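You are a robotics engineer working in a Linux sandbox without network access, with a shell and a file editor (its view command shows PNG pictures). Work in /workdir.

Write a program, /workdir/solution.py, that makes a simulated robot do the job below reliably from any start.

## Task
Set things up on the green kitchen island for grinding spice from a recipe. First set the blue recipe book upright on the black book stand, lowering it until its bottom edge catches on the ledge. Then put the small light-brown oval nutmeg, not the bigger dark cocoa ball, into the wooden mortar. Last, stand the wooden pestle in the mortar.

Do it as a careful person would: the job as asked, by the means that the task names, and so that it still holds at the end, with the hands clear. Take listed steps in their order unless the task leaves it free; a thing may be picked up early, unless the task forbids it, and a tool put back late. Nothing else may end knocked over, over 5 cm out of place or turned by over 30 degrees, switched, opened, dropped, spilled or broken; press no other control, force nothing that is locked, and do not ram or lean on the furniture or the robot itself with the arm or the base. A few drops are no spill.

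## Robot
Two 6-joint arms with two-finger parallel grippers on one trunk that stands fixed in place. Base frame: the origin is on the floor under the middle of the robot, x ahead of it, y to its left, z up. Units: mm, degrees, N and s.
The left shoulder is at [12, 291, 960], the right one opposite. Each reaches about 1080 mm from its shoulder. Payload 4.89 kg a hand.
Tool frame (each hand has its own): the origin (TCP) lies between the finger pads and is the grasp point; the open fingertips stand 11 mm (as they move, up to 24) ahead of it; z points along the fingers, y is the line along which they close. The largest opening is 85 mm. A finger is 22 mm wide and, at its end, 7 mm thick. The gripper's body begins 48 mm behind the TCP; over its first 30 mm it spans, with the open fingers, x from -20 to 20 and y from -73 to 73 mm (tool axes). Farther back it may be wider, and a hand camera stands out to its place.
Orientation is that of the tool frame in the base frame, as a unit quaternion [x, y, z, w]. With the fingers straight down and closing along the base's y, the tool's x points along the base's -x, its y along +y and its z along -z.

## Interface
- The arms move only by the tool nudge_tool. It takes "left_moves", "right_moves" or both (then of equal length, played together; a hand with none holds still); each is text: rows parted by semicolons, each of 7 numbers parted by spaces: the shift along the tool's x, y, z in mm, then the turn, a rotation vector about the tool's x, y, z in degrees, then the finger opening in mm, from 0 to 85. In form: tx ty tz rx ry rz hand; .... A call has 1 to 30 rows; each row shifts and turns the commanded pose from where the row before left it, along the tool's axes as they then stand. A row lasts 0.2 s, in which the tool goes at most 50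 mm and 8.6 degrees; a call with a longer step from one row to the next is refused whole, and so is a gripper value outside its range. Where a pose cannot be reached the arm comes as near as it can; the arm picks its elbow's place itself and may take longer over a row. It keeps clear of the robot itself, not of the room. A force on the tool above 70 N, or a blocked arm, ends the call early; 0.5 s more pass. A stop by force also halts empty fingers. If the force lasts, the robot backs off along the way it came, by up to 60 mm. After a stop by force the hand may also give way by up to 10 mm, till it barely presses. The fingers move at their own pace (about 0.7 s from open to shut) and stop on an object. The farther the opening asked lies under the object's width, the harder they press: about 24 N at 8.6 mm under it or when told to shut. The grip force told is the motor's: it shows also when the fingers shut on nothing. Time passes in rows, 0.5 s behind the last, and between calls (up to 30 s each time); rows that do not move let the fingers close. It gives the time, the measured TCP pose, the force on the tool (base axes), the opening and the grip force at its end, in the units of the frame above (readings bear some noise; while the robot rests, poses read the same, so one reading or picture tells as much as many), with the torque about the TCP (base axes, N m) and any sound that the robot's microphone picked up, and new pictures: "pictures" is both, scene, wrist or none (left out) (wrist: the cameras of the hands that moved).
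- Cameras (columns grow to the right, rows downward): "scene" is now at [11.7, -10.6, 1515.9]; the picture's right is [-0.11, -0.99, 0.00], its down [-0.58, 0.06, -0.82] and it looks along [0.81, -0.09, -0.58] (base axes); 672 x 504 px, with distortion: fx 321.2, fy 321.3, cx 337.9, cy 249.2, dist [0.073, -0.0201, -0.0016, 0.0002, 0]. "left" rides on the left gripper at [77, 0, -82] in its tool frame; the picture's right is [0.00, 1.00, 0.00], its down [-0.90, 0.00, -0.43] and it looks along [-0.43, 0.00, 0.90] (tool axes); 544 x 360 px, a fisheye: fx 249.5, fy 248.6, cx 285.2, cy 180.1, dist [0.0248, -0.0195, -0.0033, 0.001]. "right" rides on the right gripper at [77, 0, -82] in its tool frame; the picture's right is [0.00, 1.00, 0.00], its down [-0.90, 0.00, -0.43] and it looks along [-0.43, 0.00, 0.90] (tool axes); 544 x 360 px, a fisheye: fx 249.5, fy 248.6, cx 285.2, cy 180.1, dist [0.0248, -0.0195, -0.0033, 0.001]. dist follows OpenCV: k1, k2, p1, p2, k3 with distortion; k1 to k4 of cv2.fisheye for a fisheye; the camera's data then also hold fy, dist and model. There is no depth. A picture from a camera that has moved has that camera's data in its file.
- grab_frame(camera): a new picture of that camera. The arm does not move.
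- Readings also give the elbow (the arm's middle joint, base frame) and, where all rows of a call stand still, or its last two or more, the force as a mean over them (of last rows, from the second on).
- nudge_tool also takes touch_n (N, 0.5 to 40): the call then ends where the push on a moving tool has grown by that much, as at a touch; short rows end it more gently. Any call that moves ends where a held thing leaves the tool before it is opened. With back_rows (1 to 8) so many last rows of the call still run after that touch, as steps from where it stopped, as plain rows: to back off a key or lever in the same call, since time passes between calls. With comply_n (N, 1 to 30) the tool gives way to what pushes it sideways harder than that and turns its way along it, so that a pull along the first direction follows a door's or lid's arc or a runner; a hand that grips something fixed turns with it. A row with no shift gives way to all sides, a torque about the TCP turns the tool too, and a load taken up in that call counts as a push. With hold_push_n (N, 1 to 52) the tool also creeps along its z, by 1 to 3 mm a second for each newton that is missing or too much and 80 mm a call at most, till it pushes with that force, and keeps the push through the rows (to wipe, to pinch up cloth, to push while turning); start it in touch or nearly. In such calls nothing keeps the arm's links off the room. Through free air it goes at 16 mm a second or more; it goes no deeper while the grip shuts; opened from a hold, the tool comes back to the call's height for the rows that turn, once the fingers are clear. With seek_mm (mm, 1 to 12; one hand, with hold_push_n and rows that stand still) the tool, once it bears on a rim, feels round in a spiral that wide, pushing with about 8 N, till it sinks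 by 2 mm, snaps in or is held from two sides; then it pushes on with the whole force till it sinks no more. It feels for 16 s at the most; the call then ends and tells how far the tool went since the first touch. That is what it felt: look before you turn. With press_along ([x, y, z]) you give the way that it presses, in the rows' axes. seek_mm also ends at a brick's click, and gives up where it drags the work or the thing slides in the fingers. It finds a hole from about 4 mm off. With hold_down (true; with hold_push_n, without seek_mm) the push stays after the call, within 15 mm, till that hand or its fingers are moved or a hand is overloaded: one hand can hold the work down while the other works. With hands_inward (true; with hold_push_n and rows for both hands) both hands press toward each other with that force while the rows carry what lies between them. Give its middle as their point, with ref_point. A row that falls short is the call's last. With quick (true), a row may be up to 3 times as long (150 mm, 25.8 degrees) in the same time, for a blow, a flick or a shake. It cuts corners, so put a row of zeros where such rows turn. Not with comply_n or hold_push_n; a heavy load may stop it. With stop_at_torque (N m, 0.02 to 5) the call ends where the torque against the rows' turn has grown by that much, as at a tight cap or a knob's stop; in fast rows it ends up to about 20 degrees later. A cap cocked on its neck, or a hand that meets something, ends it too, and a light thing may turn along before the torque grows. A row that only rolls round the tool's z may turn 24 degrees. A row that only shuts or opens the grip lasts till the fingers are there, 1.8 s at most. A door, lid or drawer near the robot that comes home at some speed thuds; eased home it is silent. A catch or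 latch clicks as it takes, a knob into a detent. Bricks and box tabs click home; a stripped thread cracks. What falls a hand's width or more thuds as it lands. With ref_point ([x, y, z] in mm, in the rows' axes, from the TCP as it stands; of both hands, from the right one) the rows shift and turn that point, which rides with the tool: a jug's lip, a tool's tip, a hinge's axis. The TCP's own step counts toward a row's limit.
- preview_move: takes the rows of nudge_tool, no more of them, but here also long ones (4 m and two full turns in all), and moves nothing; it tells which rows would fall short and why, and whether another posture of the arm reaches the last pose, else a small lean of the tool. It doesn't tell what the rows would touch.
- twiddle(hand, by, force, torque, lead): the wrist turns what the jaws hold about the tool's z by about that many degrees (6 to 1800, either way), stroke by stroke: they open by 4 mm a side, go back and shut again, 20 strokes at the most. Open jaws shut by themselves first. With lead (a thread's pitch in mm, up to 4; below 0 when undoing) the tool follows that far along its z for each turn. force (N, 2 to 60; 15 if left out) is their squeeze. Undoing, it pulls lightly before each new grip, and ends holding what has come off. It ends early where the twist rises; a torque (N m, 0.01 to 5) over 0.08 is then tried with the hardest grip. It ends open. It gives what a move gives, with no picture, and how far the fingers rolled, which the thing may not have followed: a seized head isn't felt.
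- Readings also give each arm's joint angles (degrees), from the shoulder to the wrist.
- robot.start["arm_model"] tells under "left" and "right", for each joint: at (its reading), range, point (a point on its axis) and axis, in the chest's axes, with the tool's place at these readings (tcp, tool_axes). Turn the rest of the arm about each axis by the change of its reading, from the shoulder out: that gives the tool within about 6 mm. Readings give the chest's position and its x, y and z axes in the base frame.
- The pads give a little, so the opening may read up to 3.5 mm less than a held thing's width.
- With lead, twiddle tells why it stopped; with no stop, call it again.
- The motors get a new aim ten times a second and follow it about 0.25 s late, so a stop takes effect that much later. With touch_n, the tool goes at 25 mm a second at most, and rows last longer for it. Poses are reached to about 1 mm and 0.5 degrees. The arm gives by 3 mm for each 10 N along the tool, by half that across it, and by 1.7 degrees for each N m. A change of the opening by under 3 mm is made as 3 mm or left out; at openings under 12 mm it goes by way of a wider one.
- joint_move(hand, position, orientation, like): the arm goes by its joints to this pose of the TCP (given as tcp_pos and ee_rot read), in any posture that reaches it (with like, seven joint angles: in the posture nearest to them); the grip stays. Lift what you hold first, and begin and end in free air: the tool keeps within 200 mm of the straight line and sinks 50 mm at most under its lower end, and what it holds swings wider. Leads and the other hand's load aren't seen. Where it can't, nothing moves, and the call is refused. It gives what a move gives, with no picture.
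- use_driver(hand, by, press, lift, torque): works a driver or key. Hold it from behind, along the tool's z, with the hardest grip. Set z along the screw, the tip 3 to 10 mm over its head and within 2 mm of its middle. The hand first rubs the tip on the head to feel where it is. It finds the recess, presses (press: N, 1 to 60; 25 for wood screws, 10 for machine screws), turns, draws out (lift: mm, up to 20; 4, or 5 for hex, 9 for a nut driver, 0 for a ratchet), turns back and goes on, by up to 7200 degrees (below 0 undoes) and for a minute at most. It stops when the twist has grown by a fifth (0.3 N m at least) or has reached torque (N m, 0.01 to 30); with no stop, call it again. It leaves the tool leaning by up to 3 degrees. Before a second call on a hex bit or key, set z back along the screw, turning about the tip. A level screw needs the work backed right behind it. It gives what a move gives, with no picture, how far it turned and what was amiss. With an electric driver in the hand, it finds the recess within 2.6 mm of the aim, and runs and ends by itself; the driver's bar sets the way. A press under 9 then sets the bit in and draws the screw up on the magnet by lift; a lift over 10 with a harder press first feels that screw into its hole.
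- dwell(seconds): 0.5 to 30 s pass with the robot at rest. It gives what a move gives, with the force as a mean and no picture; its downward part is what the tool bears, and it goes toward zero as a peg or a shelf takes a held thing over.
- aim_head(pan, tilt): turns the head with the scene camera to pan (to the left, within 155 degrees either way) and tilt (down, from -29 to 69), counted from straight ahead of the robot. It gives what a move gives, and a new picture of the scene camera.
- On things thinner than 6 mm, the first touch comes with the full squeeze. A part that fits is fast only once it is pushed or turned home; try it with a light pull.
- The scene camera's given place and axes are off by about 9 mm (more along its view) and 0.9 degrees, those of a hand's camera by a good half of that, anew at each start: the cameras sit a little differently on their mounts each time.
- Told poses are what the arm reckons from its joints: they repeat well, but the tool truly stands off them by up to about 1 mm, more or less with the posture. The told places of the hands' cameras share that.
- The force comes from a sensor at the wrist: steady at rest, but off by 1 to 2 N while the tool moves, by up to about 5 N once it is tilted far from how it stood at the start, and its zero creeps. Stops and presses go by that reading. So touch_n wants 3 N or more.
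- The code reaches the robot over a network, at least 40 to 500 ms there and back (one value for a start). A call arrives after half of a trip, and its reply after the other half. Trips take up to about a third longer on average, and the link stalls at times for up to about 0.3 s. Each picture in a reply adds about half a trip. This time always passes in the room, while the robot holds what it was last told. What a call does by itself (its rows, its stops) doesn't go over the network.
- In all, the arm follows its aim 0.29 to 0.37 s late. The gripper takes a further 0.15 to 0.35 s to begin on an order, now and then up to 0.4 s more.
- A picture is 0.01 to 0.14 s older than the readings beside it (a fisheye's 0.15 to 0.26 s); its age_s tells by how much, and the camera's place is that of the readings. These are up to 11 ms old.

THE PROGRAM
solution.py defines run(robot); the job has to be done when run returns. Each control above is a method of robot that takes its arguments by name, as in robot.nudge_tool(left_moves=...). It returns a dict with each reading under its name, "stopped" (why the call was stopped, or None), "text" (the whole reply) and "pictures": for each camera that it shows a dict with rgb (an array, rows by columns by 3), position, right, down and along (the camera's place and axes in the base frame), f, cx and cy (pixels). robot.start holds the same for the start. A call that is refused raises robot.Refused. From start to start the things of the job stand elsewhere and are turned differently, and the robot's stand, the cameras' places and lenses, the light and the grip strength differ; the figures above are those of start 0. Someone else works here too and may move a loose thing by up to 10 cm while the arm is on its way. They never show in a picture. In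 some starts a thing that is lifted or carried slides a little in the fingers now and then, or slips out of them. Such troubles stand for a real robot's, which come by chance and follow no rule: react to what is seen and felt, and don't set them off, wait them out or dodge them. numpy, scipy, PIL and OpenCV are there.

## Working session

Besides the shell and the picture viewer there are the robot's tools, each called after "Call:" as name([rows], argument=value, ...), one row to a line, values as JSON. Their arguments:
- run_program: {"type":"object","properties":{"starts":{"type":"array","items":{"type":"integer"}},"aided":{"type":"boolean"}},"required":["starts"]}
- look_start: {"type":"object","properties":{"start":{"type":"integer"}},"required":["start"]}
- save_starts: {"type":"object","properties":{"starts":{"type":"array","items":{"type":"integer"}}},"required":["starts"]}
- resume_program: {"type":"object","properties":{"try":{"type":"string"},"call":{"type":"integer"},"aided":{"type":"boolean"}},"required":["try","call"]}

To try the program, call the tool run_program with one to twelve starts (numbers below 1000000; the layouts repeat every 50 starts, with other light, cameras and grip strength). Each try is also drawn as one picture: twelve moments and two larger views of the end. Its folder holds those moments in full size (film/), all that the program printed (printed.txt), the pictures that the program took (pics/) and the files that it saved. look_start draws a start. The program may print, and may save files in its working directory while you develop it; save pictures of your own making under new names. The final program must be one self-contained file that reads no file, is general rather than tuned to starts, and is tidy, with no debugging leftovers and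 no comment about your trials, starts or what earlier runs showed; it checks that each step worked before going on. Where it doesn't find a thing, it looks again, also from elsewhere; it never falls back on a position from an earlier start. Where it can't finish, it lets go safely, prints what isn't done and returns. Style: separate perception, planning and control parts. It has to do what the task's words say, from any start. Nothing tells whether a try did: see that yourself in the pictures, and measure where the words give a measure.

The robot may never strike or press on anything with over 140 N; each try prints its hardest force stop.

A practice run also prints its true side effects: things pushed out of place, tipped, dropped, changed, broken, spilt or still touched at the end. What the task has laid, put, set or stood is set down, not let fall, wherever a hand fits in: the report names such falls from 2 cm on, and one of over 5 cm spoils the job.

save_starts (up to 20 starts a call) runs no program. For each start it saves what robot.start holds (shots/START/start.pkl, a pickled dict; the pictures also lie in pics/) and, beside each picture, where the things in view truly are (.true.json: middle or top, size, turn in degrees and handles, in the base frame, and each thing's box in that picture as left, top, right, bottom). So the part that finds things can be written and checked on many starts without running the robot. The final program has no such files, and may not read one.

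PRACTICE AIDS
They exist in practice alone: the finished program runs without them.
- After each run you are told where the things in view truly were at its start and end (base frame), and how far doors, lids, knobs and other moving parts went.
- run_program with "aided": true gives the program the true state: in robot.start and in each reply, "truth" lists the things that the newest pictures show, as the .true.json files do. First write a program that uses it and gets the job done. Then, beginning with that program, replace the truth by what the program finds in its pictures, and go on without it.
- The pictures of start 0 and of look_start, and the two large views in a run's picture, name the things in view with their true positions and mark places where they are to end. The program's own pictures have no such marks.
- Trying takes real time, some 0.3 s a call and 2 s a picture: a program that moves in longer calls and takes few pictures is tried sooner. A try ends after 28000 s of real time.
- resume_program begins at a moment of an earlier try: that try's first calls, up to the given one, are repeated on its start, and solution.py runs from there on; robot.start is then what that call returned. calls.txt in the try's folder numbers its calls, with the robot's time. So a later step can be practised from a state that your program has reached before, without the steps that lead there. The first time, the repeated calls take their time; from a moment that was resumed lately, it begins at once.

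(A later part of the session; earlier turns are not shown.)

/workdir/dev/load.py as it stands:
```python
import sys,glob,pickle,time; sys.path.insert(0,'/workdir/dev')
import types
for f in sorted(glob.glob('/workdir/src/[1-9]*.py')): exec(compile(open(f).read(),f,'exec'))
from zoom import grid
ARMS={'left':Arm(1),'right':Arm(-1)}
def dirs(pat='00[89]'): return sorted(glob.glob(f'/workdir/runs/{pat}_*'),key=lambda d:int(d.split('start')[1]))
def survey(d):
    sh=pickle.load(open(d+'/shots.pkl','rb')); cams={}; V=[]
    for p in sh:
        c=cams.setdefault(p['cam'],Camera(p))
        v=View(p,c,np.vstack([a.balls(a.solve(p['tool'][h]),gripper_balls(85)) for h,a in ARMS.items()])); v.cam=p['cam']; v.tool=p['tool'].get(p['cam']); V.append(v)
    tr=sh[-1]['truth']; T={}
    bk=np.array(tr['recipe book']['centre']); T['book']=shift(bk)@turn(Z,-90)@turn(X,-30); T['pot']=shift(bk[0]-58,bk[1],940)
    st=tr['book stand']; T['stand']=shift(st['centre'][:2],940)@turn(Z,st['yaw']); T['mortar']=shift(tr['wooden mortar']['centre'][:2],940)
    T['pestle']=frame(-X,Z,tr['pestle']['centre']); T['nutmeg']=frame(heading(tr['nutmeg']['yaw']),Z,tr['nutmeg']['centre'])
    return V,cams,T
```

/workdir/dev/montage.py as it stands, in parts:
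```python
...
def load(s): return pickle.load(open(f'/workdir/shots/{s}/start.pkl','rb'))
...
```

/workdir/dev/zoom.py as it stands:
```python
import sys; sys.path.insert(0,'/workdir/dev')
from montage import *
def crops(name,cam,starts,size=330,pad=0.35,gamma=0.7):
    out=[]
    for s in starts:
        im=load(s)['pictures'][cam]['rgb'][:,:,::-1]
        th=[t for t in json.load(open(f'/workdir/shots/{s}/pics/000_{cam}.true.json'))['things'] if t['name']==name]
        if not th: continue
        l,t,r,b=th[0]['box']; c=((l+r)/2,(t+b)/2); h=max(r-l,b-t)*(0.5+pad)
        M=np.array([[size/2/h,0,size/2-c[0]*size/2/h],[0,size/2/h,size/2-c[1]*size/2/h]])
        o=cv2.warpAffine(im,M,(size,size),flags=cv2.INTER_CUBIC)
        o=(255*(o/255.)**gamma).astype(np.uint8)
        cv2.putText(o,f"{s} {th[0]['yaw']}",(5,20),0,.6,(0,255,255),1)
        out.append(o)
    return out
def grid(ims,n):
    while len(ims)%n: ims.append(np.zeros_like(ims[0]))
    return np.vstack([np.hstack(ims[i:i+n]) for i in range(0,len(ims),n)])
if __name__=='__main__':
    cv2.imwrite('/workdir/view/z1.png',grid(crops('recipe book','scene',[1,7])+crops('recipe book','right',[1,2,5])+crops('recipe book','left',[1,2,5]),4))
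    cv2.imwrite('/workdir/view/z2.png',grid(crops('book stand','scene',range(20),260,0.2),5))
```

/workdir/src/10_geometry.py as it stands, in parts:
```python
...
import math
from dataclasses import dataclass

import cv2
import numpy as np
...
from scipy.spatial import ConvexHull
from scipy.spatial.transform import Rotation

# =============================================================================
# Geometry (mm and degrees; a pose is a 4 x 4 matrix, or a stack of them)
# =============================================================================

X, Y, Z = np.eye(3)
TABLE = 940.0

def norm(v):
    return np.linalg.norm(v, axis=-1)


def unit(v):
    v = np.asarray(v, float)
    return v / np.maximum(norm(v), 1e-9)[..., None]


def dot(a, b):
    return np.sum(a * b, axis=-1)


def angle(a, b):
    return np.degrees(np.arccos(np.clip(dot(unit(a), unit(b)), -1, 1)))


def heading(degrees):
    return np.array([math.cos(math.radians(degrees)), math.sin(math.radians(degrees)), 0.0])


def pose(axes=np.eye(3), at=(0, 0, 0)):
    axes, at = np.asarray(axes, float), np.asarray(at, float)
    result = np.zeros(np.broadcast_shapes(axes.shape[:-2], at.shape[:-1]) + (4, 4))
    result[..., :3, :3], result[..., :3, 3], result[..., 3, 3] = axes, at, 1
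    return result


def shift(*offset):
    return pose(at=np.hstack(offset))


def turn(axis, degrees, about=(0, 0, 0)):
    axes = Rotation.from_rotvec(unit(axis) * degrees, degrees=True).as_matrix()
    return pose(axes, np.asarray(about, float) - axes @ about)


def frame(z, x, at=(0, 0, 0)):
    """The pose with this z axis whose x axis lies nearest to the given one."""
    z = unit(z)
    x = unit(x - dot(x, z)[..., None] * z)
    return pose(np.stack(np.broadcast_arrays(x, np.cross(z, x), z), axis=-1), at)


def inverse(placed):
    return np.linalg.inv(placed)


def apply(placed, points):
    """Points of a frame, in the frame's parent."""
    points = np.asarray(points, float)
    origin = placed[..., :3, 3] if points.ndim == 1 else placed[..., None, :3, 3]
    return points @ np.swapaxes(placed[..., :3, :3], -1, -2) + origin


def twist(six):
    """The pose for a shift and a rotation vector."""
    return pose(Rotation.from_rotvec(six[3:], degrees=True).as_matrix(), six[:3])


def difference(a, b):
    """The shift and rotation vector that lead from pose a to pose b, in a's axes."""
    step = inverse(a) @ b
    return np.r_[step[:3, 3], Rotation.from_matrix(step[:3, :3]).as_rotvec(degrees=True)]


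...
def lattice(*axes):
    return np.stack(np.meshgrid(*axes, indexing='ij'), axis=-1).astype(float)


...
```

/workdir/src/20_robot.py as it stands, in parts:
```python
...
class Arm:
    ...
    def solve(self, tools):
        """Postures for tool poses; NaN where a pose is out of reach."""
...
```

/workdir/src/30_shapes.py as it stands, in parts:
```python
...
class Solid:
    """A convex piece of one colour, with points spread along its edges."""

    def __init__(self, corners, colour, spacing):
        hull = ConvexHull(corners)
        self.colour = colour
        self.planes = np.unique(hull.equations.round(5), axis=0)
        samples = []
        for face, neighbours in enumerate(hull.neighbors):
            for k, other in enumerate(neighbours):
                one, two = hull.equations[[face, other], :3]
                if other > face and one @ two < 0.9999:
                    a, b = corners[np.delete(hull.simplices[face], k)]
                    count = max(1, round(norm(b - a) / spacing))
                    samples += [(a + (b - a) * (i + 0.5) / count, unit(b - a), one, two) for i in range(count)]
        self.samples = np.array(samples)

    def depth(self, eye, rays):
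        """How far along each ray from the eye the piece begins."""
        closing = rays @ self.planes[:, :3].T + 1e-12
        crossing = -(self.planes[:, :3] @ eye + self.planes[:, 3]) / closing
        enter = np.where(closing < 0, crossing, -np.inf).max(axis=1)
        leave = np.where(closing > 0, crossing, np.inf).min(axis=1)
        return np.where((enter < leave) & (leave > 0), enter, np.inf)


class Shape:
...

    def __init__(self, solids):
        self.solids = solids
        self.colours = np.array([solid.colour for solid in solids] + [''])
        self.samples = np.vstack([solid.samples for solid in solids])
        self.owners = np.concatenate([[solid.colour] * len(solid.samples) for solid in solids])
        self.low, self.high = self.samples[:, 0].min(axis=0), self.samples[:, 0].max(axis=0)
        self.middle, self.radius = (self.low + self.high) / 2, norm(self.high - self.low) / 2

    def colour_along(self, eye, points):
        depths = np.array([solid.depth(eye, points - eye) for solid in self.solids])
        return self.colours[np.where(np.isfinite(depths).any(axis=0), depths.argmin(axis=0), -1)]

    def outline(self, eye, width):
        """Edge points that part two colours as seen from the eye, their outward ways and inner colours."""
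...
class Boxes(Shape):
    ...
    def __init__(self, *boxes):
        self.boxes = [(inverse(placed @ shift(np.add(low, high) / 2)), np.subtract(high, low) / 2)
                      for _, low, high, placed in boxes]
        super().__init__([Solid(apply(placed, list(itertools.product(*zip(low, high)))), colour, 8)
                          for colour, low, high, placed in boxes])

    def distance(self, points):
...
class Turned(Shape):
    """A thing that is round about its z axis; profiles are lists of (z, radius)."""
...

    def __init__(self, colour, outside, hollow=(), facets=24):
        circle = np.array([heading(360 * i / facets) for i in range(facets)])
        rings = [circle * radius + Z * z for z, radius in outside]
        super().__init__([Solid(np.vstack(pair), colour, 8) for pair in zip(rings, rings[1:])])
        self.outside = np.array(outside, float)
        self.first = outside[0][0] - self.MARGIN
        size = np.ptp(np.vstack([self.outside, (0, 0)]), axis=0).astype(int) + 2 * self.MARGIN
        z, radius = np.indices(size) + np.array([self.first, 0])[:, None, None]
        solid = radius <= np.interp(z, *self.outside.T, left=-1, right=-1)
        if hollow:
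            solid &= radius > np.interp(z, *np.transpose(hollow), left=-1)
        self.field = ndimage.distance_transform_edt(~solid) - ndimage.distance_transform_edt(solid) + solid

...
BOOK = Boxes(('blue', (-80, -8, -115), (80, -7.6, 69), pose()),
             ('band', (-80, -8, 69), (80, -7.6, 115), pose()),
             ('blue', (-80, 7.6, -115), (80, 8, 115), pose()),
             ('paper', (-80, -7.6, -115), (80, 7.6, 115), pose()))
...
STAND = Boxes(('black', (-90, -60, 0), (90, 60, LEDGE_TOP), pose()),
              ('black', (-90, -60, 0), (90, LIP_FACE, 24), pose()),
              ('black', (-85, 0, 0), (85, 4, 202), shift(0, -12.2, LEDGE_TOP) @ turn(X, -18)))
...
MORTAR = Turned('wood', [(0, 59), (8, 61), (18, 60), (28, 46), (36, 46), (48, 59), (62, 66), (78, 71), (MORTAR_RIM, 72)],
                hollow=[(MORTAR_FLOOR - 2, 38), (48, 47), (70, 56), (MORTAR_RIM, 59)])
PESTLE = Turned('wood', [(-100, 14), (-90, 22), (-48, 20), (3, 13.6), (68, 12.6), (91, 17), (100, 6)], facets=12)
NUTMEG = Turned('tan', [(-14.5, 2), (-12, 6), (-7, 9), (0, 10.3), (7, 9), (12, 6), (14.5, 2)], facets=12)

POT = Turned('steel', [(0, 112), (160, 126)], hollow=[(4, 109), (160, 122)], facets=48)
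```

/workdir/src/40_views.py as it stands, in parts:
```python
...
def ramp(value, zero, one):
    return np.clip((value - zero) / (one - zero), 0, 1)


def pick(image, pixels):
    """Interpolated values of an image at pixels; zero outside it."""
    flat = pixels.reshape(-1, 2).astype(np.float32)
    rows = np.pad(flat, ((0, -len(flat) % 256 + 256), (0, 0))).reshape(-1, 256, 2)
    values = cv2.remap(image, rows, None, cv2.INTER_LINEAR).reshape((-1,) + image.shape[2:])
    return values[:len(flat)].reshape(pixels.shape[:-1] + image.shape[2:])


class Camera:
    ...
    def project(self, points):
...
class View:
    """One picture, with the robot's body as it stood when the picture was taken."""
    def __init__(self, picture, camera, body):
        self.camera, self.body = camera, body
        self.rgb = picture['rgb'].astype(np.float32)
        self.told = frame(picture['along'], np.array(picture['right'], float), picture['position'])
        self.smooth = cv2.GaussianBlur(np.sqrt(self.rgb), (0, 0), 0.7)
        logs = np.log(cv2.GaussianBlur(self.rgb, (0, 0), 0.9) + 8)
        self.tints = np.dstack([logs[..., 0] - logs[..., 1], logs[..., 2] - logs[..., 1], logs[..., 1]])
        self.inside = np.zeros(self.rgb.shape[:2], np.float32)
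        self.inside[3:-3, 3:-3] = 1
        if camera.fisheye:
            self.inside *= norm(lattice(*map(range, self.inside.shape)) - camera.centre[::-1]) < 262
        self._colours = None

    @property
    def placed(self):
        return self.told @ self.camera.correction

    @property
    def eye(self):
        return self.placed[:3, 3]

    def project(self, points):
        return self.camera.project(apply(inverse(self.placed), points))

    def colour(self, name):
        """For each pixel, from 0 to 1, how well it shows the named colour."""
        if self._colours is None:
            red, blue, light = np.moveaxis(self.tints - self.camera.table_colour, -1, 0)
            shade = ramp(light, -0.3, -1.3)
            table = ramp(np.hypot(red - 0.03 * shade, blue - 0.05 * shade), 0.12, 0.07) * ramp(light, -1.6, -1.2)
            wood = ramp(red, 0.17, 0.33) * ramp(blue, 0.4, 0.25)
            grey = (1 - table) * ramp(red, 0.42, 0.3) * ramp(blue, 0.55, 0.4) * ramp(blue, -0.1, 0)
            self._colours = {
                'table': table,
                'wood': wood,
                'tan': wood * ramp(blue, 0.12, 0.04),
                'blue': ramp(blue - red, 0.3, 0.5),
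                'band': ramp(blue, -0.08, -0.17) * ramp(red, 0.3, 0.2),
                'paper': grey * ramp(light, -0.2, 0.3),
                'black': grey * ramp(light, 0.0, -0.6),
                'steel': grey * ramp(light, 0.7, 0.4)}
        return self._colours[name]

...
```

View /workdir/view/a.png

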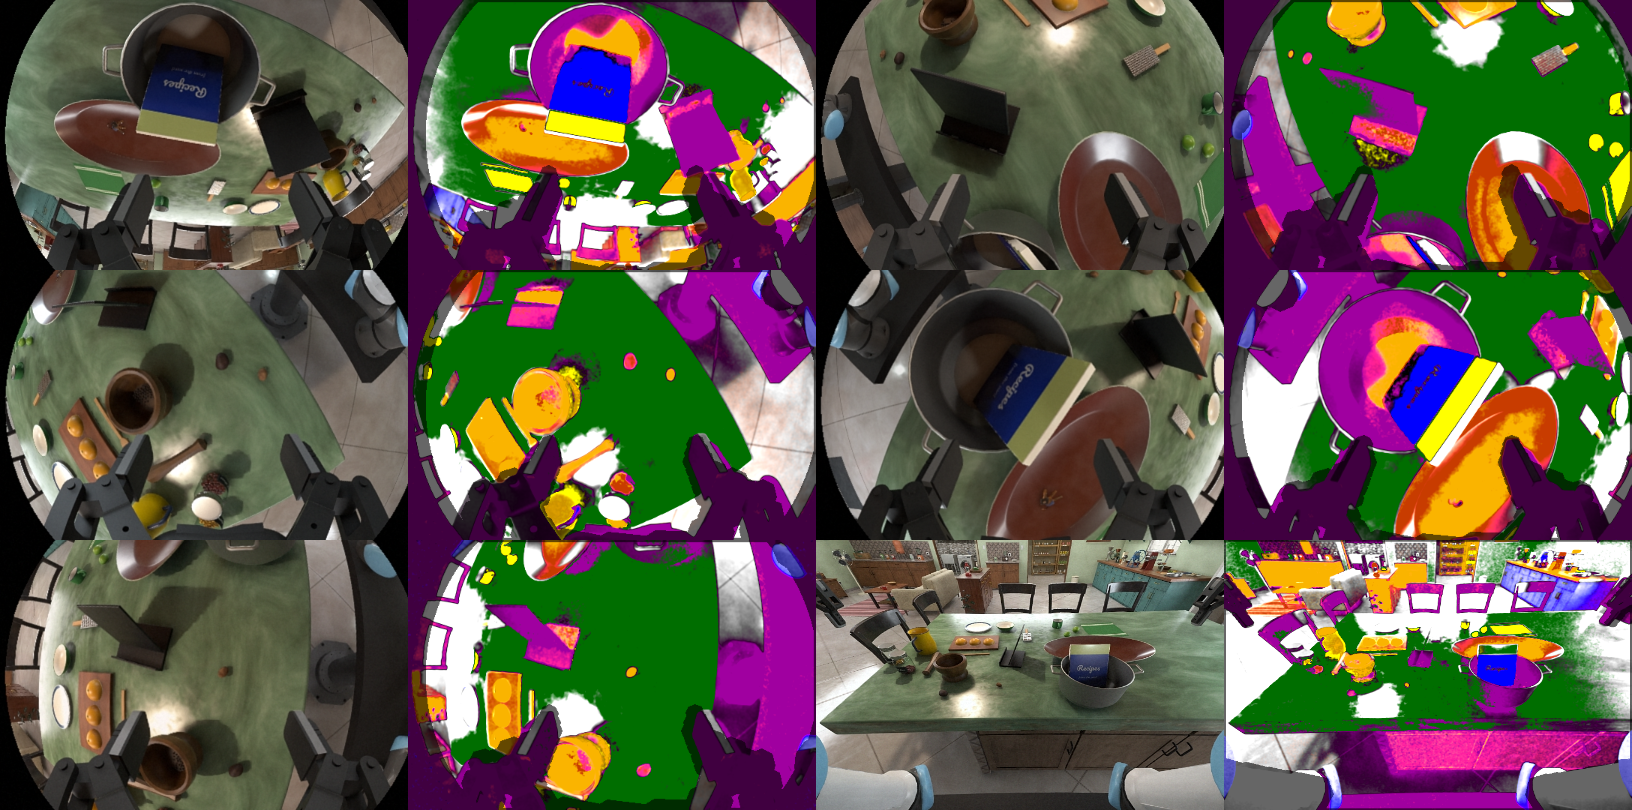

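```bash
cd /workdir && python3 - <<'E'
import re
p='src/40_views.py'; s=open(p).read()
s=s.replace("""                'black': grey * ramp(light, 0.0, -0.6),
""","""                'black': ramp(light, -0.1, -0.7) * (1 - 0.6 * table) * ramp(red, 0.5, 0.35) * ramp(blue, 0.55, 0.4),
""")
s=s.replace("""        self._colours = None

    @property
    def placed""","""
    @property
    def placed""")
a=s.index("    def colour(self, name):"); 
s=s[:a]+'''    @cached_property
    def colours(self):
        """For each pixel, from 0 to 1, how well it shows each colour."""
        red, blue, light = np.moveaxis(self.tints - self.camera.table_colour, -1, 0)
        shade = ramp(light, -0.3, -1.3)
        table = ramp(np.hypot(red - 0.03 * shade, blue - 0.05 * shade), 0.12, 0.07) * ramp(light, -1.6, -1.2)
        wood = ramp(red, 0.17, 0.33) * ramp(blue, 0.4, 0.25)
        dull = ramp(red, 0.48, 0.33) * ramp(blue, 0.55, 0.4)
        grey = dull * (1 - table) * ramp(blue, -0.1, 0)
        return {'table': table,
                'wood': wood,
                'tan': wood * ramp(blue, 0.12, 0.04),
                'blue': ramp(blue - red, 0.3, 0.5),
                'band': ramp(blue, -0.08, -0.17) * ramp(red, 0.3, 0.2),
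                'paper': grey * ramp(light, -0.2, 0.3),
                'black': dull * (1 - 0.6 * table) * ramp(light, -0.1, -0.7),
                'steel': grey * ramp(light, 0.7, 0.4)}

    @cached_property
    def uncovered(self):
        """The pixels that the robot's own body leaves free."""
        free = self.inside.copy()
        circle = np.array([heading(a) for a in range(0, 360, 45)])
        for centre, radius in zip(apply(inverse(self.placed), self.body[:, :3]), self.body[:, 3]):
            if centre[2] > radius:
                ring = apply(frame(centre, X + Y, centre), circle * (radius + 2))
                cv2.fillConvexPoly(free, self.camera.project(ring).round().astype(np.int32), 0)
        return free


def learn_table_colour(views):
    spots = lattice(range(450, 1000, 15), range(-500, 500, 15), [TABLE]).reshape(-1, 3)
    tints = np.vstack([pick(view.tints, view.project(spots)) for view in views])
    green = (tints[:, 0] < 0.1) & (tints[:, 1] < -0.1) & (tints[:, 2] > 3.3)
    if green.sum() < 100:
        raise Trouble('the green table top is not in view')
    views[0].camera.table_colour = np.median(tints[green], axis=0)


'''
open(p,'w').write(s)
p='src/10_geometry.py'; s=open(p).read()
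s=s.replace("from dataclasses import dataclass\n","from dataclasses import dataclass\nfrom functools import cached_property\n")
s=s.replace("""from scipy.spatial.transform import Rotation

""","""from scipy.spatial.transform import Rotation


class Trouble(Exception):
    \"\"\"A step did not work out.\"\"\"


""",1)
open(p,'w').write(s)
E
cat > src/50_fit.py <<'E'
# =============================================================================
# Perception: fitting models to pictures
# =============================================================================

@dataclass
class Sighting:
    """A fitted pose, the share of its visible outline that the pictures bear out, and that outline's size."""
    placed: np.ndarray
    support: float
    seen: int


def trace(view, points, outward, inner, reach):
    """Looks for the edge next to each outline point.

    inner(pixels) tells how well pixels show the inner colour. Gives the normals of the planes through
    the eye and each edge, scaled to pixels, the edges' offsets and how clear they are.
    """
    scale = norm(points - view.eye) / view.camera.focal[0]
    offsets = np.arange(-reach - 3.5, reach + 3.6, 0.5)
    pixels = view.project(points[:, None] + outward[:, None] * (scale[:, None] * offsets)[..., None])
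    colour = pick(view.smooth, pixels)
    step = (colour[:, 4:] - colour[:, :-4])[:, 4:-4]
    strength = np.sqrt(dot(step, step) + 6 * (step[..., 0] - step[..., 1]) ** 2)
    match = ndimage.uniform_filter1d(inner(pixels), 5, axis=1)
    contrast = (match[:, :-8] - match[:, 8:])[:, 2:-2]
    offsets = offsets[6:-6]
    merit = strength * np.clip(contrast, 0.05, 0.5) * (1 - 0.4 * (offsets / reach) ** 2)
    rows, best = np.arange(len(points)), merit.argmax(axis=1).clip(1, len(offsets) - 2)
    before, peak, after = (strength[rows, best + i] for i in (-1, 0, 1))
    found = offsets[best] + 0.25 * np.clip((after - before) / np.maximum(2 * peak - before - after, 1e-3), -2, 2)
    clear = ramp(peak, 0.4, 1.2) * (0.2 + 0.8 * ramp(contrast[rows, best], 0, 0.4)) * (abs(found) < reach)
    rays = unit(points + outward * (scale * found)[:, None] - view.eye)
    return (outward - rays * dot(outward, rays)[:, None]) / scale[:, None], found, clear


def solve_pose(guess, spread, measure, reaches):
    """The pose that best lays an outline on its edges, within the given spread about the guess.

    measure(pose, reach) gives the outline points and what trace() gives for them.
    """
    six, spread = np.zeros(6), np.maximum(spread, 1e-3)
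    for reach in reaches:
        placed = guess @ twist(six)
        points, normals, found, clear = measure(placed, reach)
        if len(points) < 6:
            return Sighting(guess, 0.0, len(points))
        normals = normals @ placed[:3, :3]
        slopes = np.c_[normals, np.radians(np.cross(apply(inverse(placed), points), normals))]
        change = np.zeros(6)
        for tolerance in np.geomspace(reach, 0.25 * reach, 5):
            weights = clear / (1 + ((found - slopes @ change) / tolerance) ** 2) / 4
            change = np.linalg.solve(slopes.T * weights @ slopes + np.diag(spread ** -2),
                                     slopes.T * weights @ found - six / spread ** 2)
        six += change
    support = np.mean(clear * ramp(abs(found - slopes @ change), 2, 1))
    return Sighting(guess @ twist(six), float(support), len(points))


def visible_outline(shape, placed, view, others):
    """The outline points that neither the robot nor other things hide."""
    points, outward, colours = shape.outline(apply(inverse(placed), view.eye), 2 / view.camera.focal[0])
    points, outward = apply(placed, points), outward @ placed[:3, :3].T
    keep = pick(view.uncovered, view.project(points)) > 0.99
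    points, outward, colours = points[keep], outward[keep], colours[keep]
    sight = points[:, None] + unit(view.eye - points)[:, None] * np.arange(10, 330, 6)[:, None]
    keep = np.ones(len(points), bool)
    for other in others:
        keep &= other.distance(sight, 4).min(axis=1) > 3
    return points[keep], outward[keep], colours[keep]


def colour_match(view, colours, pixels):
    match = np.zeros(pixels.shape[:-1])
    for name in set(colours):
        match[colours == name] = pick(view.colours[name], pixels[colours == name])
    return match


def align(shape, guess, spread, views, others=(), reaches=(10, 7, 4, 2.5, 2.5)):
    """Refines a guessed pose on the edges in the pictures."""

    def measure(placed, reach):
        parts = []
        for view in views:
            points, outward, colours = visible_outline(shape, placed, view, others)
            parts.append((points, *trace(view, points, outward, lambda at: colour_match(view, colours, at), reach)))
        return [np.concatenate(column) for column in zip(*parts)]

    return solve_pose(guess, spread, measure, reaches)


FINGER_EDGES = (
    ((10.77, 47.67, 6.54), (10.77, 44.42, 6.54), 4), ((8.77, 42.92, 10.53), (-8.77, 42.92, 10.53), 8),
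    ((-10.77, 42.52, 5), (-10.77, 42.52, -24), 12), ((10.77, 49.17, -2), (10.77, 49.17, 6), 4),
    ((12.05, 70.53, -66), (12.05, 72.99, -47), 12), ((16.94, 27.86, -52), (16.94, 19.3, -62), 10),
    ((16.94, 33.16, -64), (16.94, 39.11, -57), 5), ((7.59, 68, -35), (7.59, 63, -33.72), 3),
    ((9.98, 15, -49.46), (9.98, 9, -49.46), 5))


def calibrate(views, tool):
    """Finds how a hand camera truly sits, from the edges of its open fingers in the mean of its pictures.

    tool is the hand's pose in the last of the views.
    """
    camera, mount = views[-1].camera, inverse(tool) @ views[-1].told
    camera.correction = pose()
    mean = View({'rgb': np.mean([view.rgb for view in views], axis=0), 'position': (0, 0, 0), 'along': Z, 'right': X},
                camera, None)
    points, outward = [], []
    for (a, b, count), side in itertools.product(FINGER_EDGES, (1, -1)):
        a, b = apply(inverse(mount), np.array([a, b]) * [1, side, 1])
        points += [a + (b - a) * (i + 0.5) / count for i in range(count)]
        outward += [side * unit(np.cross(a, b))] * count
    points, outward = np.array(points), np.array(outward)
    dark = ramp(mean.tints[..., 2], np.median(mean.tints[..., 2]), 3.0)

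    shifts = lattice(*(np.arange(-limit, limit + 1, step) for limit, step in ((15, 1), (15, 1), (26, 2)))).reshape(-1, 3)
    inner, outer = (camera.project((points + outward * aside)[::2] + shifts[:, None]) for aside in (-0.9, 0.9))
    contrast = np.clip(pick(dark, inner) - pick(dark, outer), -0.1, 0.25) * (pick(dark, inner) > 0.2)
    inside = pick(mean.inside, inner) * pick(mean.inside, outer)
    guess = shift(shifts[np.sum(inside * (contrast - 0.05), axis=1).argmax()])

    def measure(placed, reach):
        at = apply(placed, points)
        keep = pick(mean.inside, camera.project(at)) > 0.99
        return at[keep], *trace(mean, at[keep], outward[keep], lambda pixels: 3 * pick(dark, pixels), reach)

    sighting = solve_pose(guess, np.array([4, 4, 8, 0.12, 0.12, 0.12]), measure, (4, 3, 2, 2))
    camera.correction = inverse(sighting.placed)
    return sighting.support


E
cat > dev/t2.py <<'E'
from load import *
ref=pickle.load(open('/workdir/dev/refcal.pkl','rb'))
class Th:
    def __init__(s,shape,T): s.shape=shape; s.T=T
    def distance(s,P,lim):
        L=apply(inverse(s.T),P); near=norm(L-s.shape.middle)<s.shape.radius+lim; d=np.full(P.shape[:-1],float(lim)); d[near]=s.shape.distance(L[near]); return d
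def prep(d):
    V,cams,T=survey(d); sup={}
    for n in cams:
        W=[v for v in V if v.cam==n]; learn_table_colour(W)
        if n!='scene': sup[n]=calibrate(W,W[-1].tool)
    return V,cams,T,sup
if __name__=='__main__':
  E={}
  for d in dirs():
    t=time.time(); V,cams,T,sup=prep(d); s=int(d.split('start')[1]); H=V[3:13]
    out=f"{s:2d} {sup['left']:.2f} {sup['right']:.2f}"
    for h in ARMS:
        if (s,h) in ref: print('      ref',h,(difference(pose(),cams[h].correction)-ref[s,h]).round(2))
    th={n:Th(sh,T[n]) for n,sh in (('book',BOOK),('stand',STAND),('mortar',MORTAR),('pot',POT),('pestle',PESTLE),('nutmeg',NUTMEG))}
    for n,sp in (('book',[20,20,20,10,10,10]),('stand',[30,30,3,.1,.1,20]),('mortar',[30,30,3,.1,.1,0]),('pot',[30,30,3,.1,.1,0]),('pestle',[3,30,30,20,3,0]),('nutmeg',[3,30,30,40,0,0])):
        r=align(th[n].shape,T[n]@shift(0,3,0),np.array(sp),H,[th[k] for k in('pot','stand','mortar') if k!=n]); e=difference(T[n],r.placed)
        E.setdefault(n,[]).append([*e,r.support,r.seen])
    print(out,round(time.time()-t,1))
  np.set_printoptions(suppress=True,linewidth=150)
  for n,e in E.items(): e=np.array(e); print(n,'mean',e.mean(0).round(2),'\n    sd',e.std(0).round(2),'max',abs(e-e.mean(0)).max(0).round(1),'minsup',e[:,6].min().round(2))
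E
cd dev && python3 t2.py
```

```text
 0 0.74 0.77 2.2
 1 0.89 0.76 2.0
      ref left [ 0.21 -0.11  1.95  0.01 -0.13 -0.03]
      ref right [-0.74 -0.05 -1.16  0.24 -0.07  0.04]
 2 0.80 0.80 1.8
 3 0.82 0.81 1.8
      ref left [ 0.62 -0.06 -2.81 -0.17 -0.52 -0.22]
      ref right [-0.73  0.35 -1.73 -0.04  0.03 -0.22]
 4 0.83 0.72 2.0
      ref left [ 0.15  0.26 -0.   -0.06  0.26 -0.04]
      ref right [ 0.28 -0.18  1.09  0.07 -0.06  0.18]
 5 0.88 0.79 1.8
 6 0.88 0.87 1.9
 7 0.81 0.79 1.9
 8 0.77 0.66 1.8
 9 0.69 0.77 1.8
10 0.78 0.86 2.0
11 0.79 0.71 1.9
12 0.80 0.88 1.8
13 0.88 0.85 1.9
14 0.86 0.73 1.9
15 0.77 0.76 2.0
16 0.79 0.75 1.8
17 0.79 0.78 2.1
      ref left [-0.84  0.86  2.26 -0.23 -0.06  0.28]
      ref right [-0.51 -0.34  0.4   0.07  0.19  0.12]
18 0.88 0.81 1.7
19 0.80 0.74 1.8
20 0.82 0.70 1.7
21 0.76 0.74 1.6
23 0.87 0.85 2.0
24 0.80 0.79 1.8
book mean [  0.26   0.12  -0.59   0.58   0.08  -0.08   0.67 789.58] 
    sd [ 1.42  1.41  1.57  0.35  0.35  0.22  0.06 69.93] max [  3.2   2.9   3.6   0.7   0.8   0.6   0.1 145.6] minsup 0.55
stand mean [  -0.2     0.29    1.01    0.01    0.01   -0.07    0.69 1054.08] 
    sd [ 1.78  1.48  2.32  0.03  0.02  0.52  0.09 70.15] max [  4.5   3.4   6.    0.    0.1   1.7   0.2 287.1] minsup 0.5
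mortar mean [  0.82   0.45  -1.02  -0.    -0.    -0.     0.77 760.17] 
    sd [ 1.44  1.5   1.54  0.01  0.01  0.    0.08 68.06] max [  4.6   3.5   2.7   0.    0.    0.    0.2 157.2] minsup 0.54
pot mean [  1.73  -0.87   4.93  -0.    -0.     0.     0.27 703.71] 
    sd [ 2.92  2.54  1.8   0.01  0.01  0.    0.03 66.03] max [  6.1   7.2   3.8   0.    0.    0.    0.1 152.7] minsup 0.22
pestle mean [ -0.99   0.11  -0.82   0.43  -0.69   0.     0.82 393.71] 
    sd [ 1.24  1.84  1.78  0.27  0.5   0.    0.07 48.51] max [ 2.8  5.4  3.9  0.6  1.   0.   0.2 85.3] minsup 0.66
nutmeg mean [  0.92   0.18  -0.56   3.47   0.     0.     0.83 370.5 ] 
    sd [ 1.5   1.73  1.65  4.02  0.    0.    0.11 52.17] max [  4.1   4.1   5.   11.3   0.    0.    0.2 100.5] minsup 0.59
```

```bash
cd /workdir/dev && sed -i 's/np.array(\[4, 4, 8, 0.12, 0.12, 0.12\])/MOUNT_SPREAD/; s/^FINGER_EDGES = (/MOUNT_SPREAD = np.array([16, 16, 32, 1.2, 1.2, 1.2])\nFINGER_EDGES = (/' ../src/50_fit.py && cat > t3.py <<'E'
import load
from t2 import *
np.set_printoptions(suppress=True,linewidth=150)
D=[survey(d) for d in dirs()]
for V,cams,T in D:
    for n in cams: learn_table_colour([v for v in V if v.cam==n])
for sp in ([16,16,32,.4,.4,.4],[16,16,32,1.2,1.2,1.2],[30,30,60,3,3,3]):
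    load.MOUNT_SPREAD=np.array(sp); E=[]; C=[]
    for V,cams,T in D:
        for h in ARMS:
            W=[v for v in V if v.cam==h]; calibrate(W,W[-1].tool); C.append(difference(pose(),cams[h].correction))
            for v in W[1:]:
                for n,sh in (('stand',STAND),('mortar',MORTAR),('book',BOOK)):
                    if norm(T[n][:3,3]-v.eye)>560: continue
                    r=align(sh,T[n],np.array([30,30,30,0,0,0]),[v],[Th(POT,T['pot'])],(4,2.5))
                    if r.seen>80 and r.support>.6:
                        e=r.placed[:3,3]-T[n][:3,3]; ray=unit(apply(T[n],sh.middle)-v.eye); E.append(np.r_[(e-ray*(e@ray))@v.placed[:3,:2],e@ray])
    E=np.array(E); print(sp,len(E),'mean',E.mean(0).round(2),'sd',E.std(0).round(2),'cal',np.mean(C,0).round(2),np.std(C,0).round(2))
E
python3 t3.py; cat > t4.py <<'E'
from t2 import *
ims=[]
for d,idx in ((dirs()[2],(3,5,7)),(dirs()[15],(4,12,13))):
    V,cams,T,_=prep(d)
    for i in idx:
        v=V[i]; P,o,c=visible_outline(POT,T['pot'],v,[]); c=apply(T['pot'],POT.middle); u=v.project(c); h=200/norm(c-v.eye)*v.camera.focal[0]; k=250/h
        o=cv2.warpAffine((255*(v.rgb[:,:,::-1]/255.)**.7).astype(np.uint8),np.array([[k,0,250-u[0]*k],[0,k,250-u[1]*k]]),(500,500),flags=cv2.INTER_CUBIC)
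        for p in (v.project(P)-u)*k+250: cv2.circle(o,tuple(int(round(a)) for a in p),1,(0,0,255),-1)
        ims.append(o)
cv2.imwrite('/workdir/view/a.png',grid(ims,3))
E
python3 t4.py
```

```text
bash:  2849 Killed                     python3 t3.py
```

View /workdir/view/a.png

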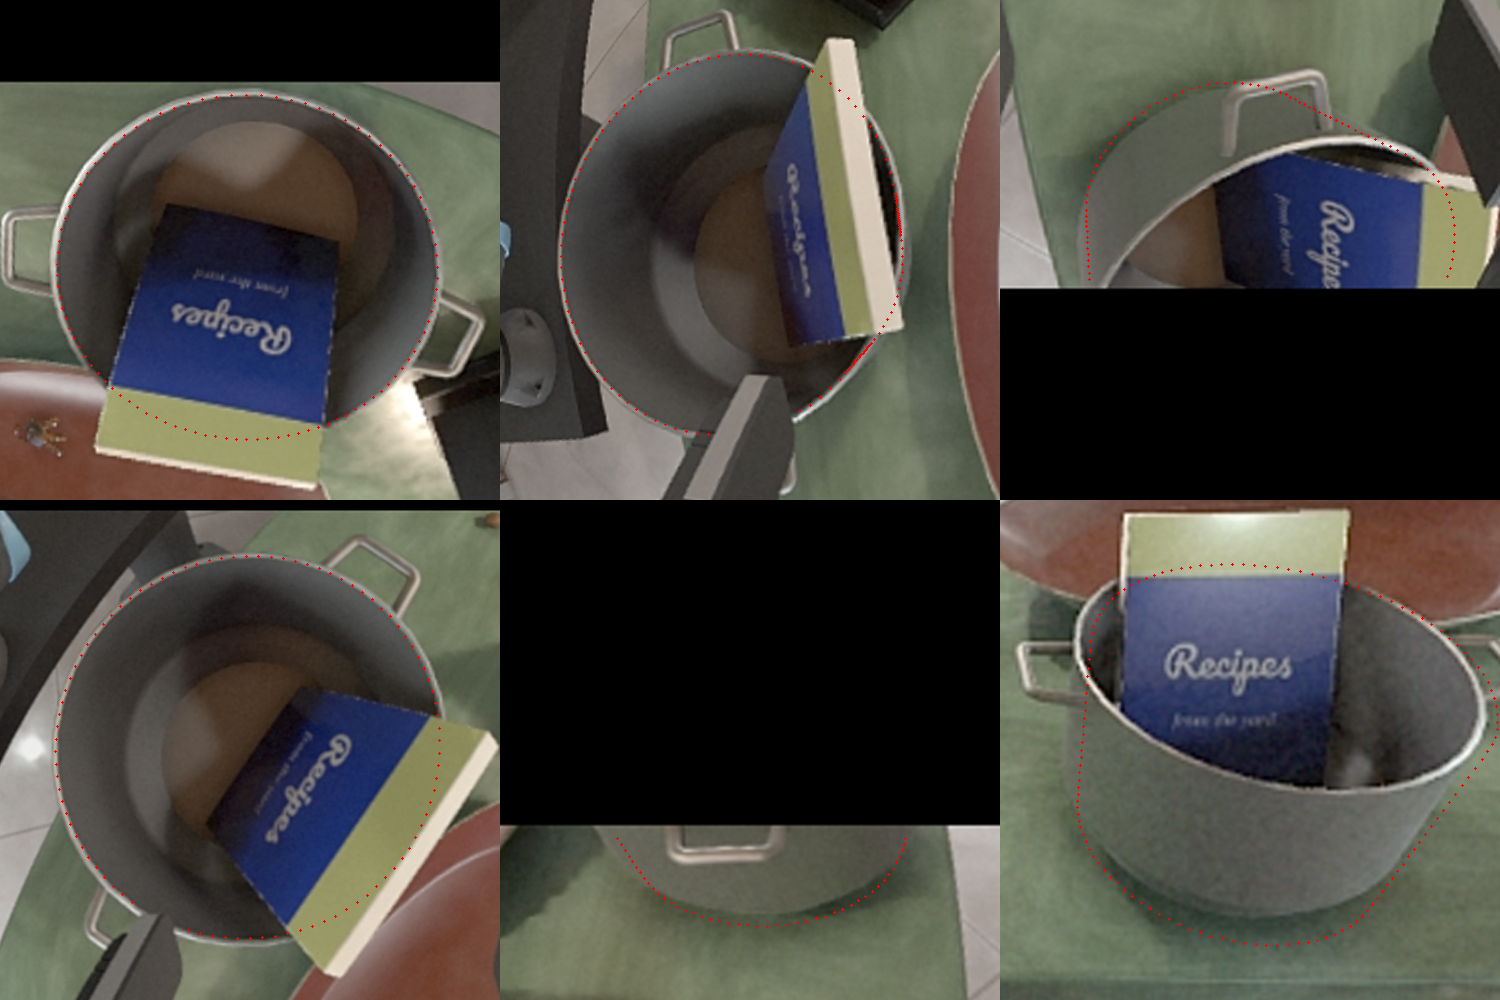

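```bash
cd /workdir/dev && cat > t3.py <<'E'
import load
from t2 import *
np.set_printoptions(suppress=True,linewidth=150)
SP=([16,16,32,.3,.3,.3],[16,16,32,1.2,1.2,1.2],[30,30,60,3,3,3]); E=[[] for _ in SP]; C=[[] for _ in SP]
for d in dirs():
    V,cams,T=survey(d)
    for n in cams: learn_table_colour([v for v in V if v.cam==n])
    for i,sp in enumerate(SP):
        load.MOUNT_SPREAD=np.array(sp)
        for h in ARMS:
            W=[v for v in V if v.cam==h]; calibrate(W,W[-1].tool); C[i].append(difference(pose(),cams[h].correction))
            for v in W[1:]:
                for n,sh in (('stand',STAND),('mortar',MORTAR),('book',BOOK)):
                    if norm(T[n][:3,3]-v.eye)>560: continue
                    r=align(sh,T[n],np.array([30,30,30,0,0,0]),[v],[Th(POT,T['pot'])],(4,2.5))
                    if r.seen>80 and r.support>.6:
                        e=r.placed[:3,3]-T[n][:3,3]; ray=unit(apply(T[n],sh.middle)-v.eye); E[i].append(np.r_[(e-ray*(e@ray))@v.placed[:3,:2],e@ray])
for sp,e,c in zip(SP,E,C): e=np.array(e); print(sp,len(e),'mean',e.mean(0).round(2),'sd',e.std(0).round(2),'cal',np.mean(c,0).round(2),np.std(c,0).round(2))
E
python3 t3.py
```

```text
[16, 16, 32, 0.3, 0.3, 0.3] 222 mean [-0.36 -0.06  2.15] sd [1.48 1.86 2.69] cal [ 0.57  0.71 -0.02 -0.02  0.03 -0.02] [3.38 2.65 6.03 0.04 0.1  0.17]
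[16, 16, 32, 1.2, 1.2, 1.2] 224 mean [-0.21  0.54  2.14] sd [1.31 1.48 2.86] cal [ 0.47  0.55  0.06 -0.14  0.07 -0.05] [3.49 2.61 6.05 0.25 0.25 0.31]
[30, 30, 60, 3, 3, 3] 222 mean [-0.16  0.85  2.21] sd [1.33 1.55 2.74] cal [ 0.46  0.49  0.1  -0.19  0.08 -0.05] [3.58 2.61 6.06 0.34 0.31 0.33]
```

```bash
cd /workdir && sed -i 's/MOUNT_SPREAD = np.array(\[16, 16, 32, 1.2, 1.2, 1.2\])/MOUNT_SPREAD = np.array([16, 16, 32, 0.9, 0.9, 0.9])/' src/50_fit.py && python3 - <<'E'
p='src/30_shapes.py'; s=open(p).read()
s=s.replace('''    def __init__(self, colour, outside, hollow=(), facets=24):
        circle = np.array([heading(360 * i / facets) for i in range(facets)])
        rings = [circle * radius + Z * z for z, radius in outside]
''','''    def __init__(self, colour, outside, hollow=(), facets=24, seen=None):
        circle = np.array([heading(360 * i / facets) for i in range(facets)])
        rings = [circle * radius + Z * z for z, radius in seen or outside]
''')
s=s.replace('''POT = Turned('steel', [(0, 112), (160, 126)], hollow=[(4, 109), (160, 122)], facets=48)
''','''# The pot is known by its dark opening; a collar stands for its handles, whichever way they point.
POT = Turned('black', [(0, 110), (20, 126), (121, 128), (122, 176), (150, 176), (151, 130), (160, 130)],
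             hollow=[(4, 105), (20, 120), (160, 124)], facets=48, seen=[(159, 124.5), (160, 125)])
''')
s=s.replace('''    def colour_along(self''','''    @cached_property
    def marks(self):
        """Points with the colour that they lie in (weight above 0) or just outside of (below 0)."""
        random = np.random.default_rng(0)
        inner = [(mix @ solid.samples[:, 0], solid.colour) for solid in self.solids if solid.colour != 'paper'
                 for mix in random.dirichlet([3 / len(solid.samples)] * len(solid.samples), len(solid.samples) // 3)]
        outer = [(point + 16 * unit(one + two), colour) for (point, _, one, two), colour in zip(self.samples, self.owners)
                 if colour != 'paper']
        outer = [mark for mark in outer if min(solid.beyond(mark[0]) for solid in self.solids) > 9]
        return [(*group[i], weight / 50) for group, weight in ((inner, 1), (outer, -0.8))
                for i in np.linspace(0, len(group) - 1, 50).astype(int)]

    def colour_along(self''')
s=s.replace('''    def depth(self, eye, rays):''','''    def beyond(self, point):
        return np.max(self.planes[:, :3] @ point + self.planes[:, 3])

    def depth(self, eye, rays):''')
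s=s.replace("self.low, self.high = self.samples[:, 0].min(axis=0), self.samples[:, 0].max(axis=0)\n        self.middle, self.radius = (self.low + self.high) / 2, norm(self.high - self.low) / 2\n",
 "self.middle, self.radius = (low + high) / 2, norm(high - low) / 2\n")
s=s.replace("    def __init__(self, solids):\n        self.solids = solids","    def __init__(self, solids, low, high):\n        self.solids = solids")
s=s.replace('''        super().__init__([Solid(apply(placed, list(itertools.product(*zip(low, high)))), colour, 8)
                          for colour, low, high, placed in boxes])
''','''        corners = [apply(placed, list(itertools.product(*zip(low, high)))) for _, low, high, placed in boxes]
        super().__init__([Solid(points, box[0]) for points, box in zip(corners, boxes)],
                         np.min(corners, axis=(0, 1)), np.max(corners, axis=(0, 1)))
''')
s=s.replace('''        super().__init__([Solid(np.vstack(pair), colour, 8) for pair in zip(rings, rings[1:])])
        self.outside = np.array(outside, float)
''','''        self.outside = np.array(outside, float)
        widest = self.outside[:, 1].max()
        super().__init__([Solid(np.vstack(pair), colour) for pair in zip(rings, rings[1:])],
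                         np.array([-widest, -widest, outside[0][0]]), np.array([widest, widest, outside[-1][0]]))
''')
s=s.replace("def __init__(self, corners, colour, spacing):","def __init__(self, corners, colour):").replace("norm(b - a) / spacing","norm(b - a) / 8")
open(p,'w').write(s)
p='src/40_views.py'; s=open(p).read()
s=s.replace(''',
                'steel': grey * ramp(light, 0.7, 0.4)}''','}')
open(p,'w').write(s)
E
cat > src/60_world.py <<'E'
# =============================================================================
# Perception: the things and the room between them
# =============================================================================

CELL = 8.0
CORNER = np.array([300.0, -680.0, TABLE + CELL / 2])
CELLS = (112, 176, 31)


def cell_centres(layer):
    return CORNER + CELL * lattice(range(CELLS[0]), range(CELLS[1]), [layer])[:, :, 0]


class Thing:
    """A shape, where it was last seen, and the ways in which it can lie.

    rests are its poses over the base frame's origin; spread is how far a fit may leave them.
    """

    def __init__(self, name, shape, rests, spread):
        self.name, self.shape, self.rests, self.spread = name, shape, rests, np.array(spread, float)
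        self.placed = None

    @property
    def centre(self):
        return apply(self.placed, self.shape.middle)

    def distance(self, points, limit):
        """The distance from each point to the thing; limit where it is surely farther."""
        result = np.full(points.shape[:-1], float(limit))
        near = norm(points - self.centre) < self.shape.radius + limit
        result[near] = self.shape.distance(apply(inverse(self.placed), points[near]))
        return result


def rough_poses(thing, views, count):
    """Where over the table the pictures show the thing's colours in its shape, best first."""

    @cache
    def layer(colour, index):
        total, weight = 0, 0.5
        for view in views:
            pixels = view.project(cell_centres(index))
            shown = pick(view.uncovered, pixels)
            total, weight = total + shown * pick(view.colours[colour], pixels), weight + shown
        return np.pad(total / weight, border)

    border = math.ceil(thing.shape.radius / CELL) + 6
    scores = np.zeros((len(thing.rests),) + CELLS[:2], np.float32)
    points = np.array([mark[0] for mark in thing.shape.marks])
    for score, rest in zip(scores, thing.rests):
        cells = np.round((apply(rest, points) - Z * CORNER[2]) / CELL).astype(int) + [border, border, 0]
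        for (i, j, k), (_, colour, weight) in zip(cells, thing.shape.marks):
            score += weight * layer(colour, max(k, 0))[i:i + CELLS[0], j:j + CELLS[1]]
    found = []
    for _ in range(count):
        best, i, j = np.unravel_index(scores.argmax(), scores.shape)
        found.append(shift(CORNER[:2] + CELL * np.array([i, j]), 0) @ thing.rests[best])
        alike = [norm(difference(thing.rests[best], rest)[3:]) < 40 for rest in thing.rests]
        scores[alike, max(i - 4, 0):i + 5, max(j - 4, 0):j + 5] = -1
    return found


class Clutter:
    """The room over the table through which no picture has seen the bare top."""

    def __init__(self):
        self.top = np.zeros(CELLS[:2], np.uint8)
        self.full = np.ones(CELLS, bool)
        self._field = None

    def carve(self, view):
        bare = view.colours['table'] * view.uncovered
        self.top |= pick(bare, view.project(cell_centres(0))) > 0.7
        cells = np.argwhere(self.full)
        self.full[tuple(cells[pick(bare, view.project(CORNER + CELL * cells)) > 0.7].T)] = False
        self._field = None

    def leave_out(self, thing):
        """Drops the cells of a thing that has a model of its own."""
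        cells = np.argwhere(self.full)
        points = CORNER + CELL * cells
        own = np.any([thing.distance(points - Z * drop, 20) < 14 for drop in range(0, 260, 20)], axis=0)
        self.full[tuple(cells[own].T)] = False
        self._field = None

    def heights(self):
        labels, _ = ndimage.label(ndimage.binary_opening(self.top, iterations=2))
        largest = labels == np.bincount(labels[labels > 0]).argmax()
        table = np.zeros_like(self.top)
        cv2.fillConvexPoly(table, cv2.convexHull(np.argwhere(largest)[:, ::-1].astype(np.int32)), 1)
        full = self.full & ndimage.binary_erosion(table, border_value=1)[..., None]
        full = ndimage.binary_opening(full, np.ones((2, 2, 1)))
        return np.max(full * np.arange(1, CELLS[2] + 1), axis=-1)

    def distance(self, points):
        if self._field is None:
            empty = np.arange(CELLS[2] + 14) >= self.heights()[..., None]
            self._field = CELL * (ndimage.distance_transform_edt(empty) - ndimage.distance_transform_edt(~empty)
                                  + np.where(empty, -0.5, 0.5))
        index = np.moveaxis((points - CORNER) / CELL, -1, 0)
        return ndimage.map_coordinates(self._field, index, order=1, cval=200)


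def new_things():
    yaws = range(0, 360, 15)
    leaning = [turn(Z, yaw) @ shift(0, 0, TABLE + 4) @ turn(X, -lean) @ shift(0, -8, 115)
               for yaw in yaws for lean in (15, 30, 45, 65, 90)]
    return (
        Thing('recipe book', BOOK, leaning, (30, 30, 30, 20, 10, 20)),
        Thing('book stand', STAND, [turn(Z, yaw) @ shift(0, 0, TABLE) for yaw in yaws], (40, 40, 0.3, 0, 0, 20)),
        Thing('mortar', MORTAR, [shift(0, 0, TABLE)], (40, 40, 0.3, 0, 0, 0)),
        Thing('pestle', PESTLE, [frame(heading(yaw), Z, Z * (TABLE + 20.5)) for yaw in yaws], (0.5, 40, 40, 20, 0.5, 0)),
        Thing('nutmeg', NUTMEG, [frame(heading(yaw), Z, Z * (TABLE + 10.3)) for yaw in (0, 45, 90, 135)],
              (0.2, 40, 40, 90, 0, 0)),
        Thing('pot', POT, [shift(0, 0, TABLE)], (40, 40, 0.3, 0, 0, 0)))


E
sed -i 's/from functools import cached_property/from functools import cache, cached_property/' src/10_geometry.py
cat > dev/t5.py <<'E'
from t2 import *
np.set_printoptions(suppress=True,linewidth=170)
ims=[]; KEY=dict(zip(('recipe book','book stand','mortar','pestle','nutmeg','pot'),('book','stand','mortar','pestle','nutmeg','pot'))); ST={}
for d in dirs():
    V,cams,T,_=prep(d); H=V[3:13]; th=new_things(); done=[]; out=d.split('start')[1]; t0=time.time()
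    for t in th:
        R=[align(t.shape,g,t.spread,H,[o for o in done if o.name!='nutmeg']) for g in rough_poses(t,H,4)]
        err=[norm(r.placed[:3,3]-T[KEY[t.name]][:3,3])+(0 if t.name in('mortar','pot','nutmeg') else angle(r.placed[:3,2 if t.name!='book stand' else 1],T[KEY[t.name]][:3,2 if t.name!='book stand' else 1])) for r in R]
        b=int(np.argmax([r.support for r in R])); t.placed=R[b].placed; done.append(t)
        ST.setdefault(t.name,[]).append((err[b],R[b].support,max([r.support for r,e in zip(R,err) if e>15]+[0]),err[0]<10,b))
        if err[b]>8: out+=f' !{t.name} {np.round(err)} {[round(r.support,2) for r in R]}'
    t1=time.time(); c=Clutter()
    for v in H: c.carve(v)
    for t in th: c.leave_out(t)
    c.distance(np.zeros((1,3))); print(out,round(t1-t0,1),round(time.time()-t1,1),end='; ')
    if len(ims)<8:
        im=cv2.applyColorMap((c.heights()*8).astype(np.uint8)[::-1,::-1],cv2.COLORMAP_TURBO); ims.append(cv2.resize(im,None,fx=4,fy=4,interpolation=cv2.INTER_NEAREST))
print()
for k,a in ST.items(): a=np.array(a,float); print(k,'err',a[:,0].mean().round(1),a[:,0].max().round(1),'minsup',a[:,1].min().round(2),'wrongsup',a[:,2].max().round(2),'first',a[:,3].mean().round(2))
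cv2.imwrite('/workdir/view/a.png',grid(ims[:6],2))
E
cd dev && python3 t5.py
```

```text
Traceback (most recent call last):
  File "/workdir/dev/t5.py", line 7, in <module>
    R=[align(t.shape,g,t.spread,H,[o for o in done if o.name!='nutmeg']) for g in rough_poses(t,H,4)]
                                                                                  ~~~~~~~~~~~^^^^^^^
  File "/workdir/src/60_world.py", line 54, in rough_poses
    score += weight * layer(colour, max(k, 0))[i:i + CELLS[0], j:j + CELLS[1]]
ValueError: operands could not be broadcast together with shapes (112,176) (112,175) (112,176) 
```

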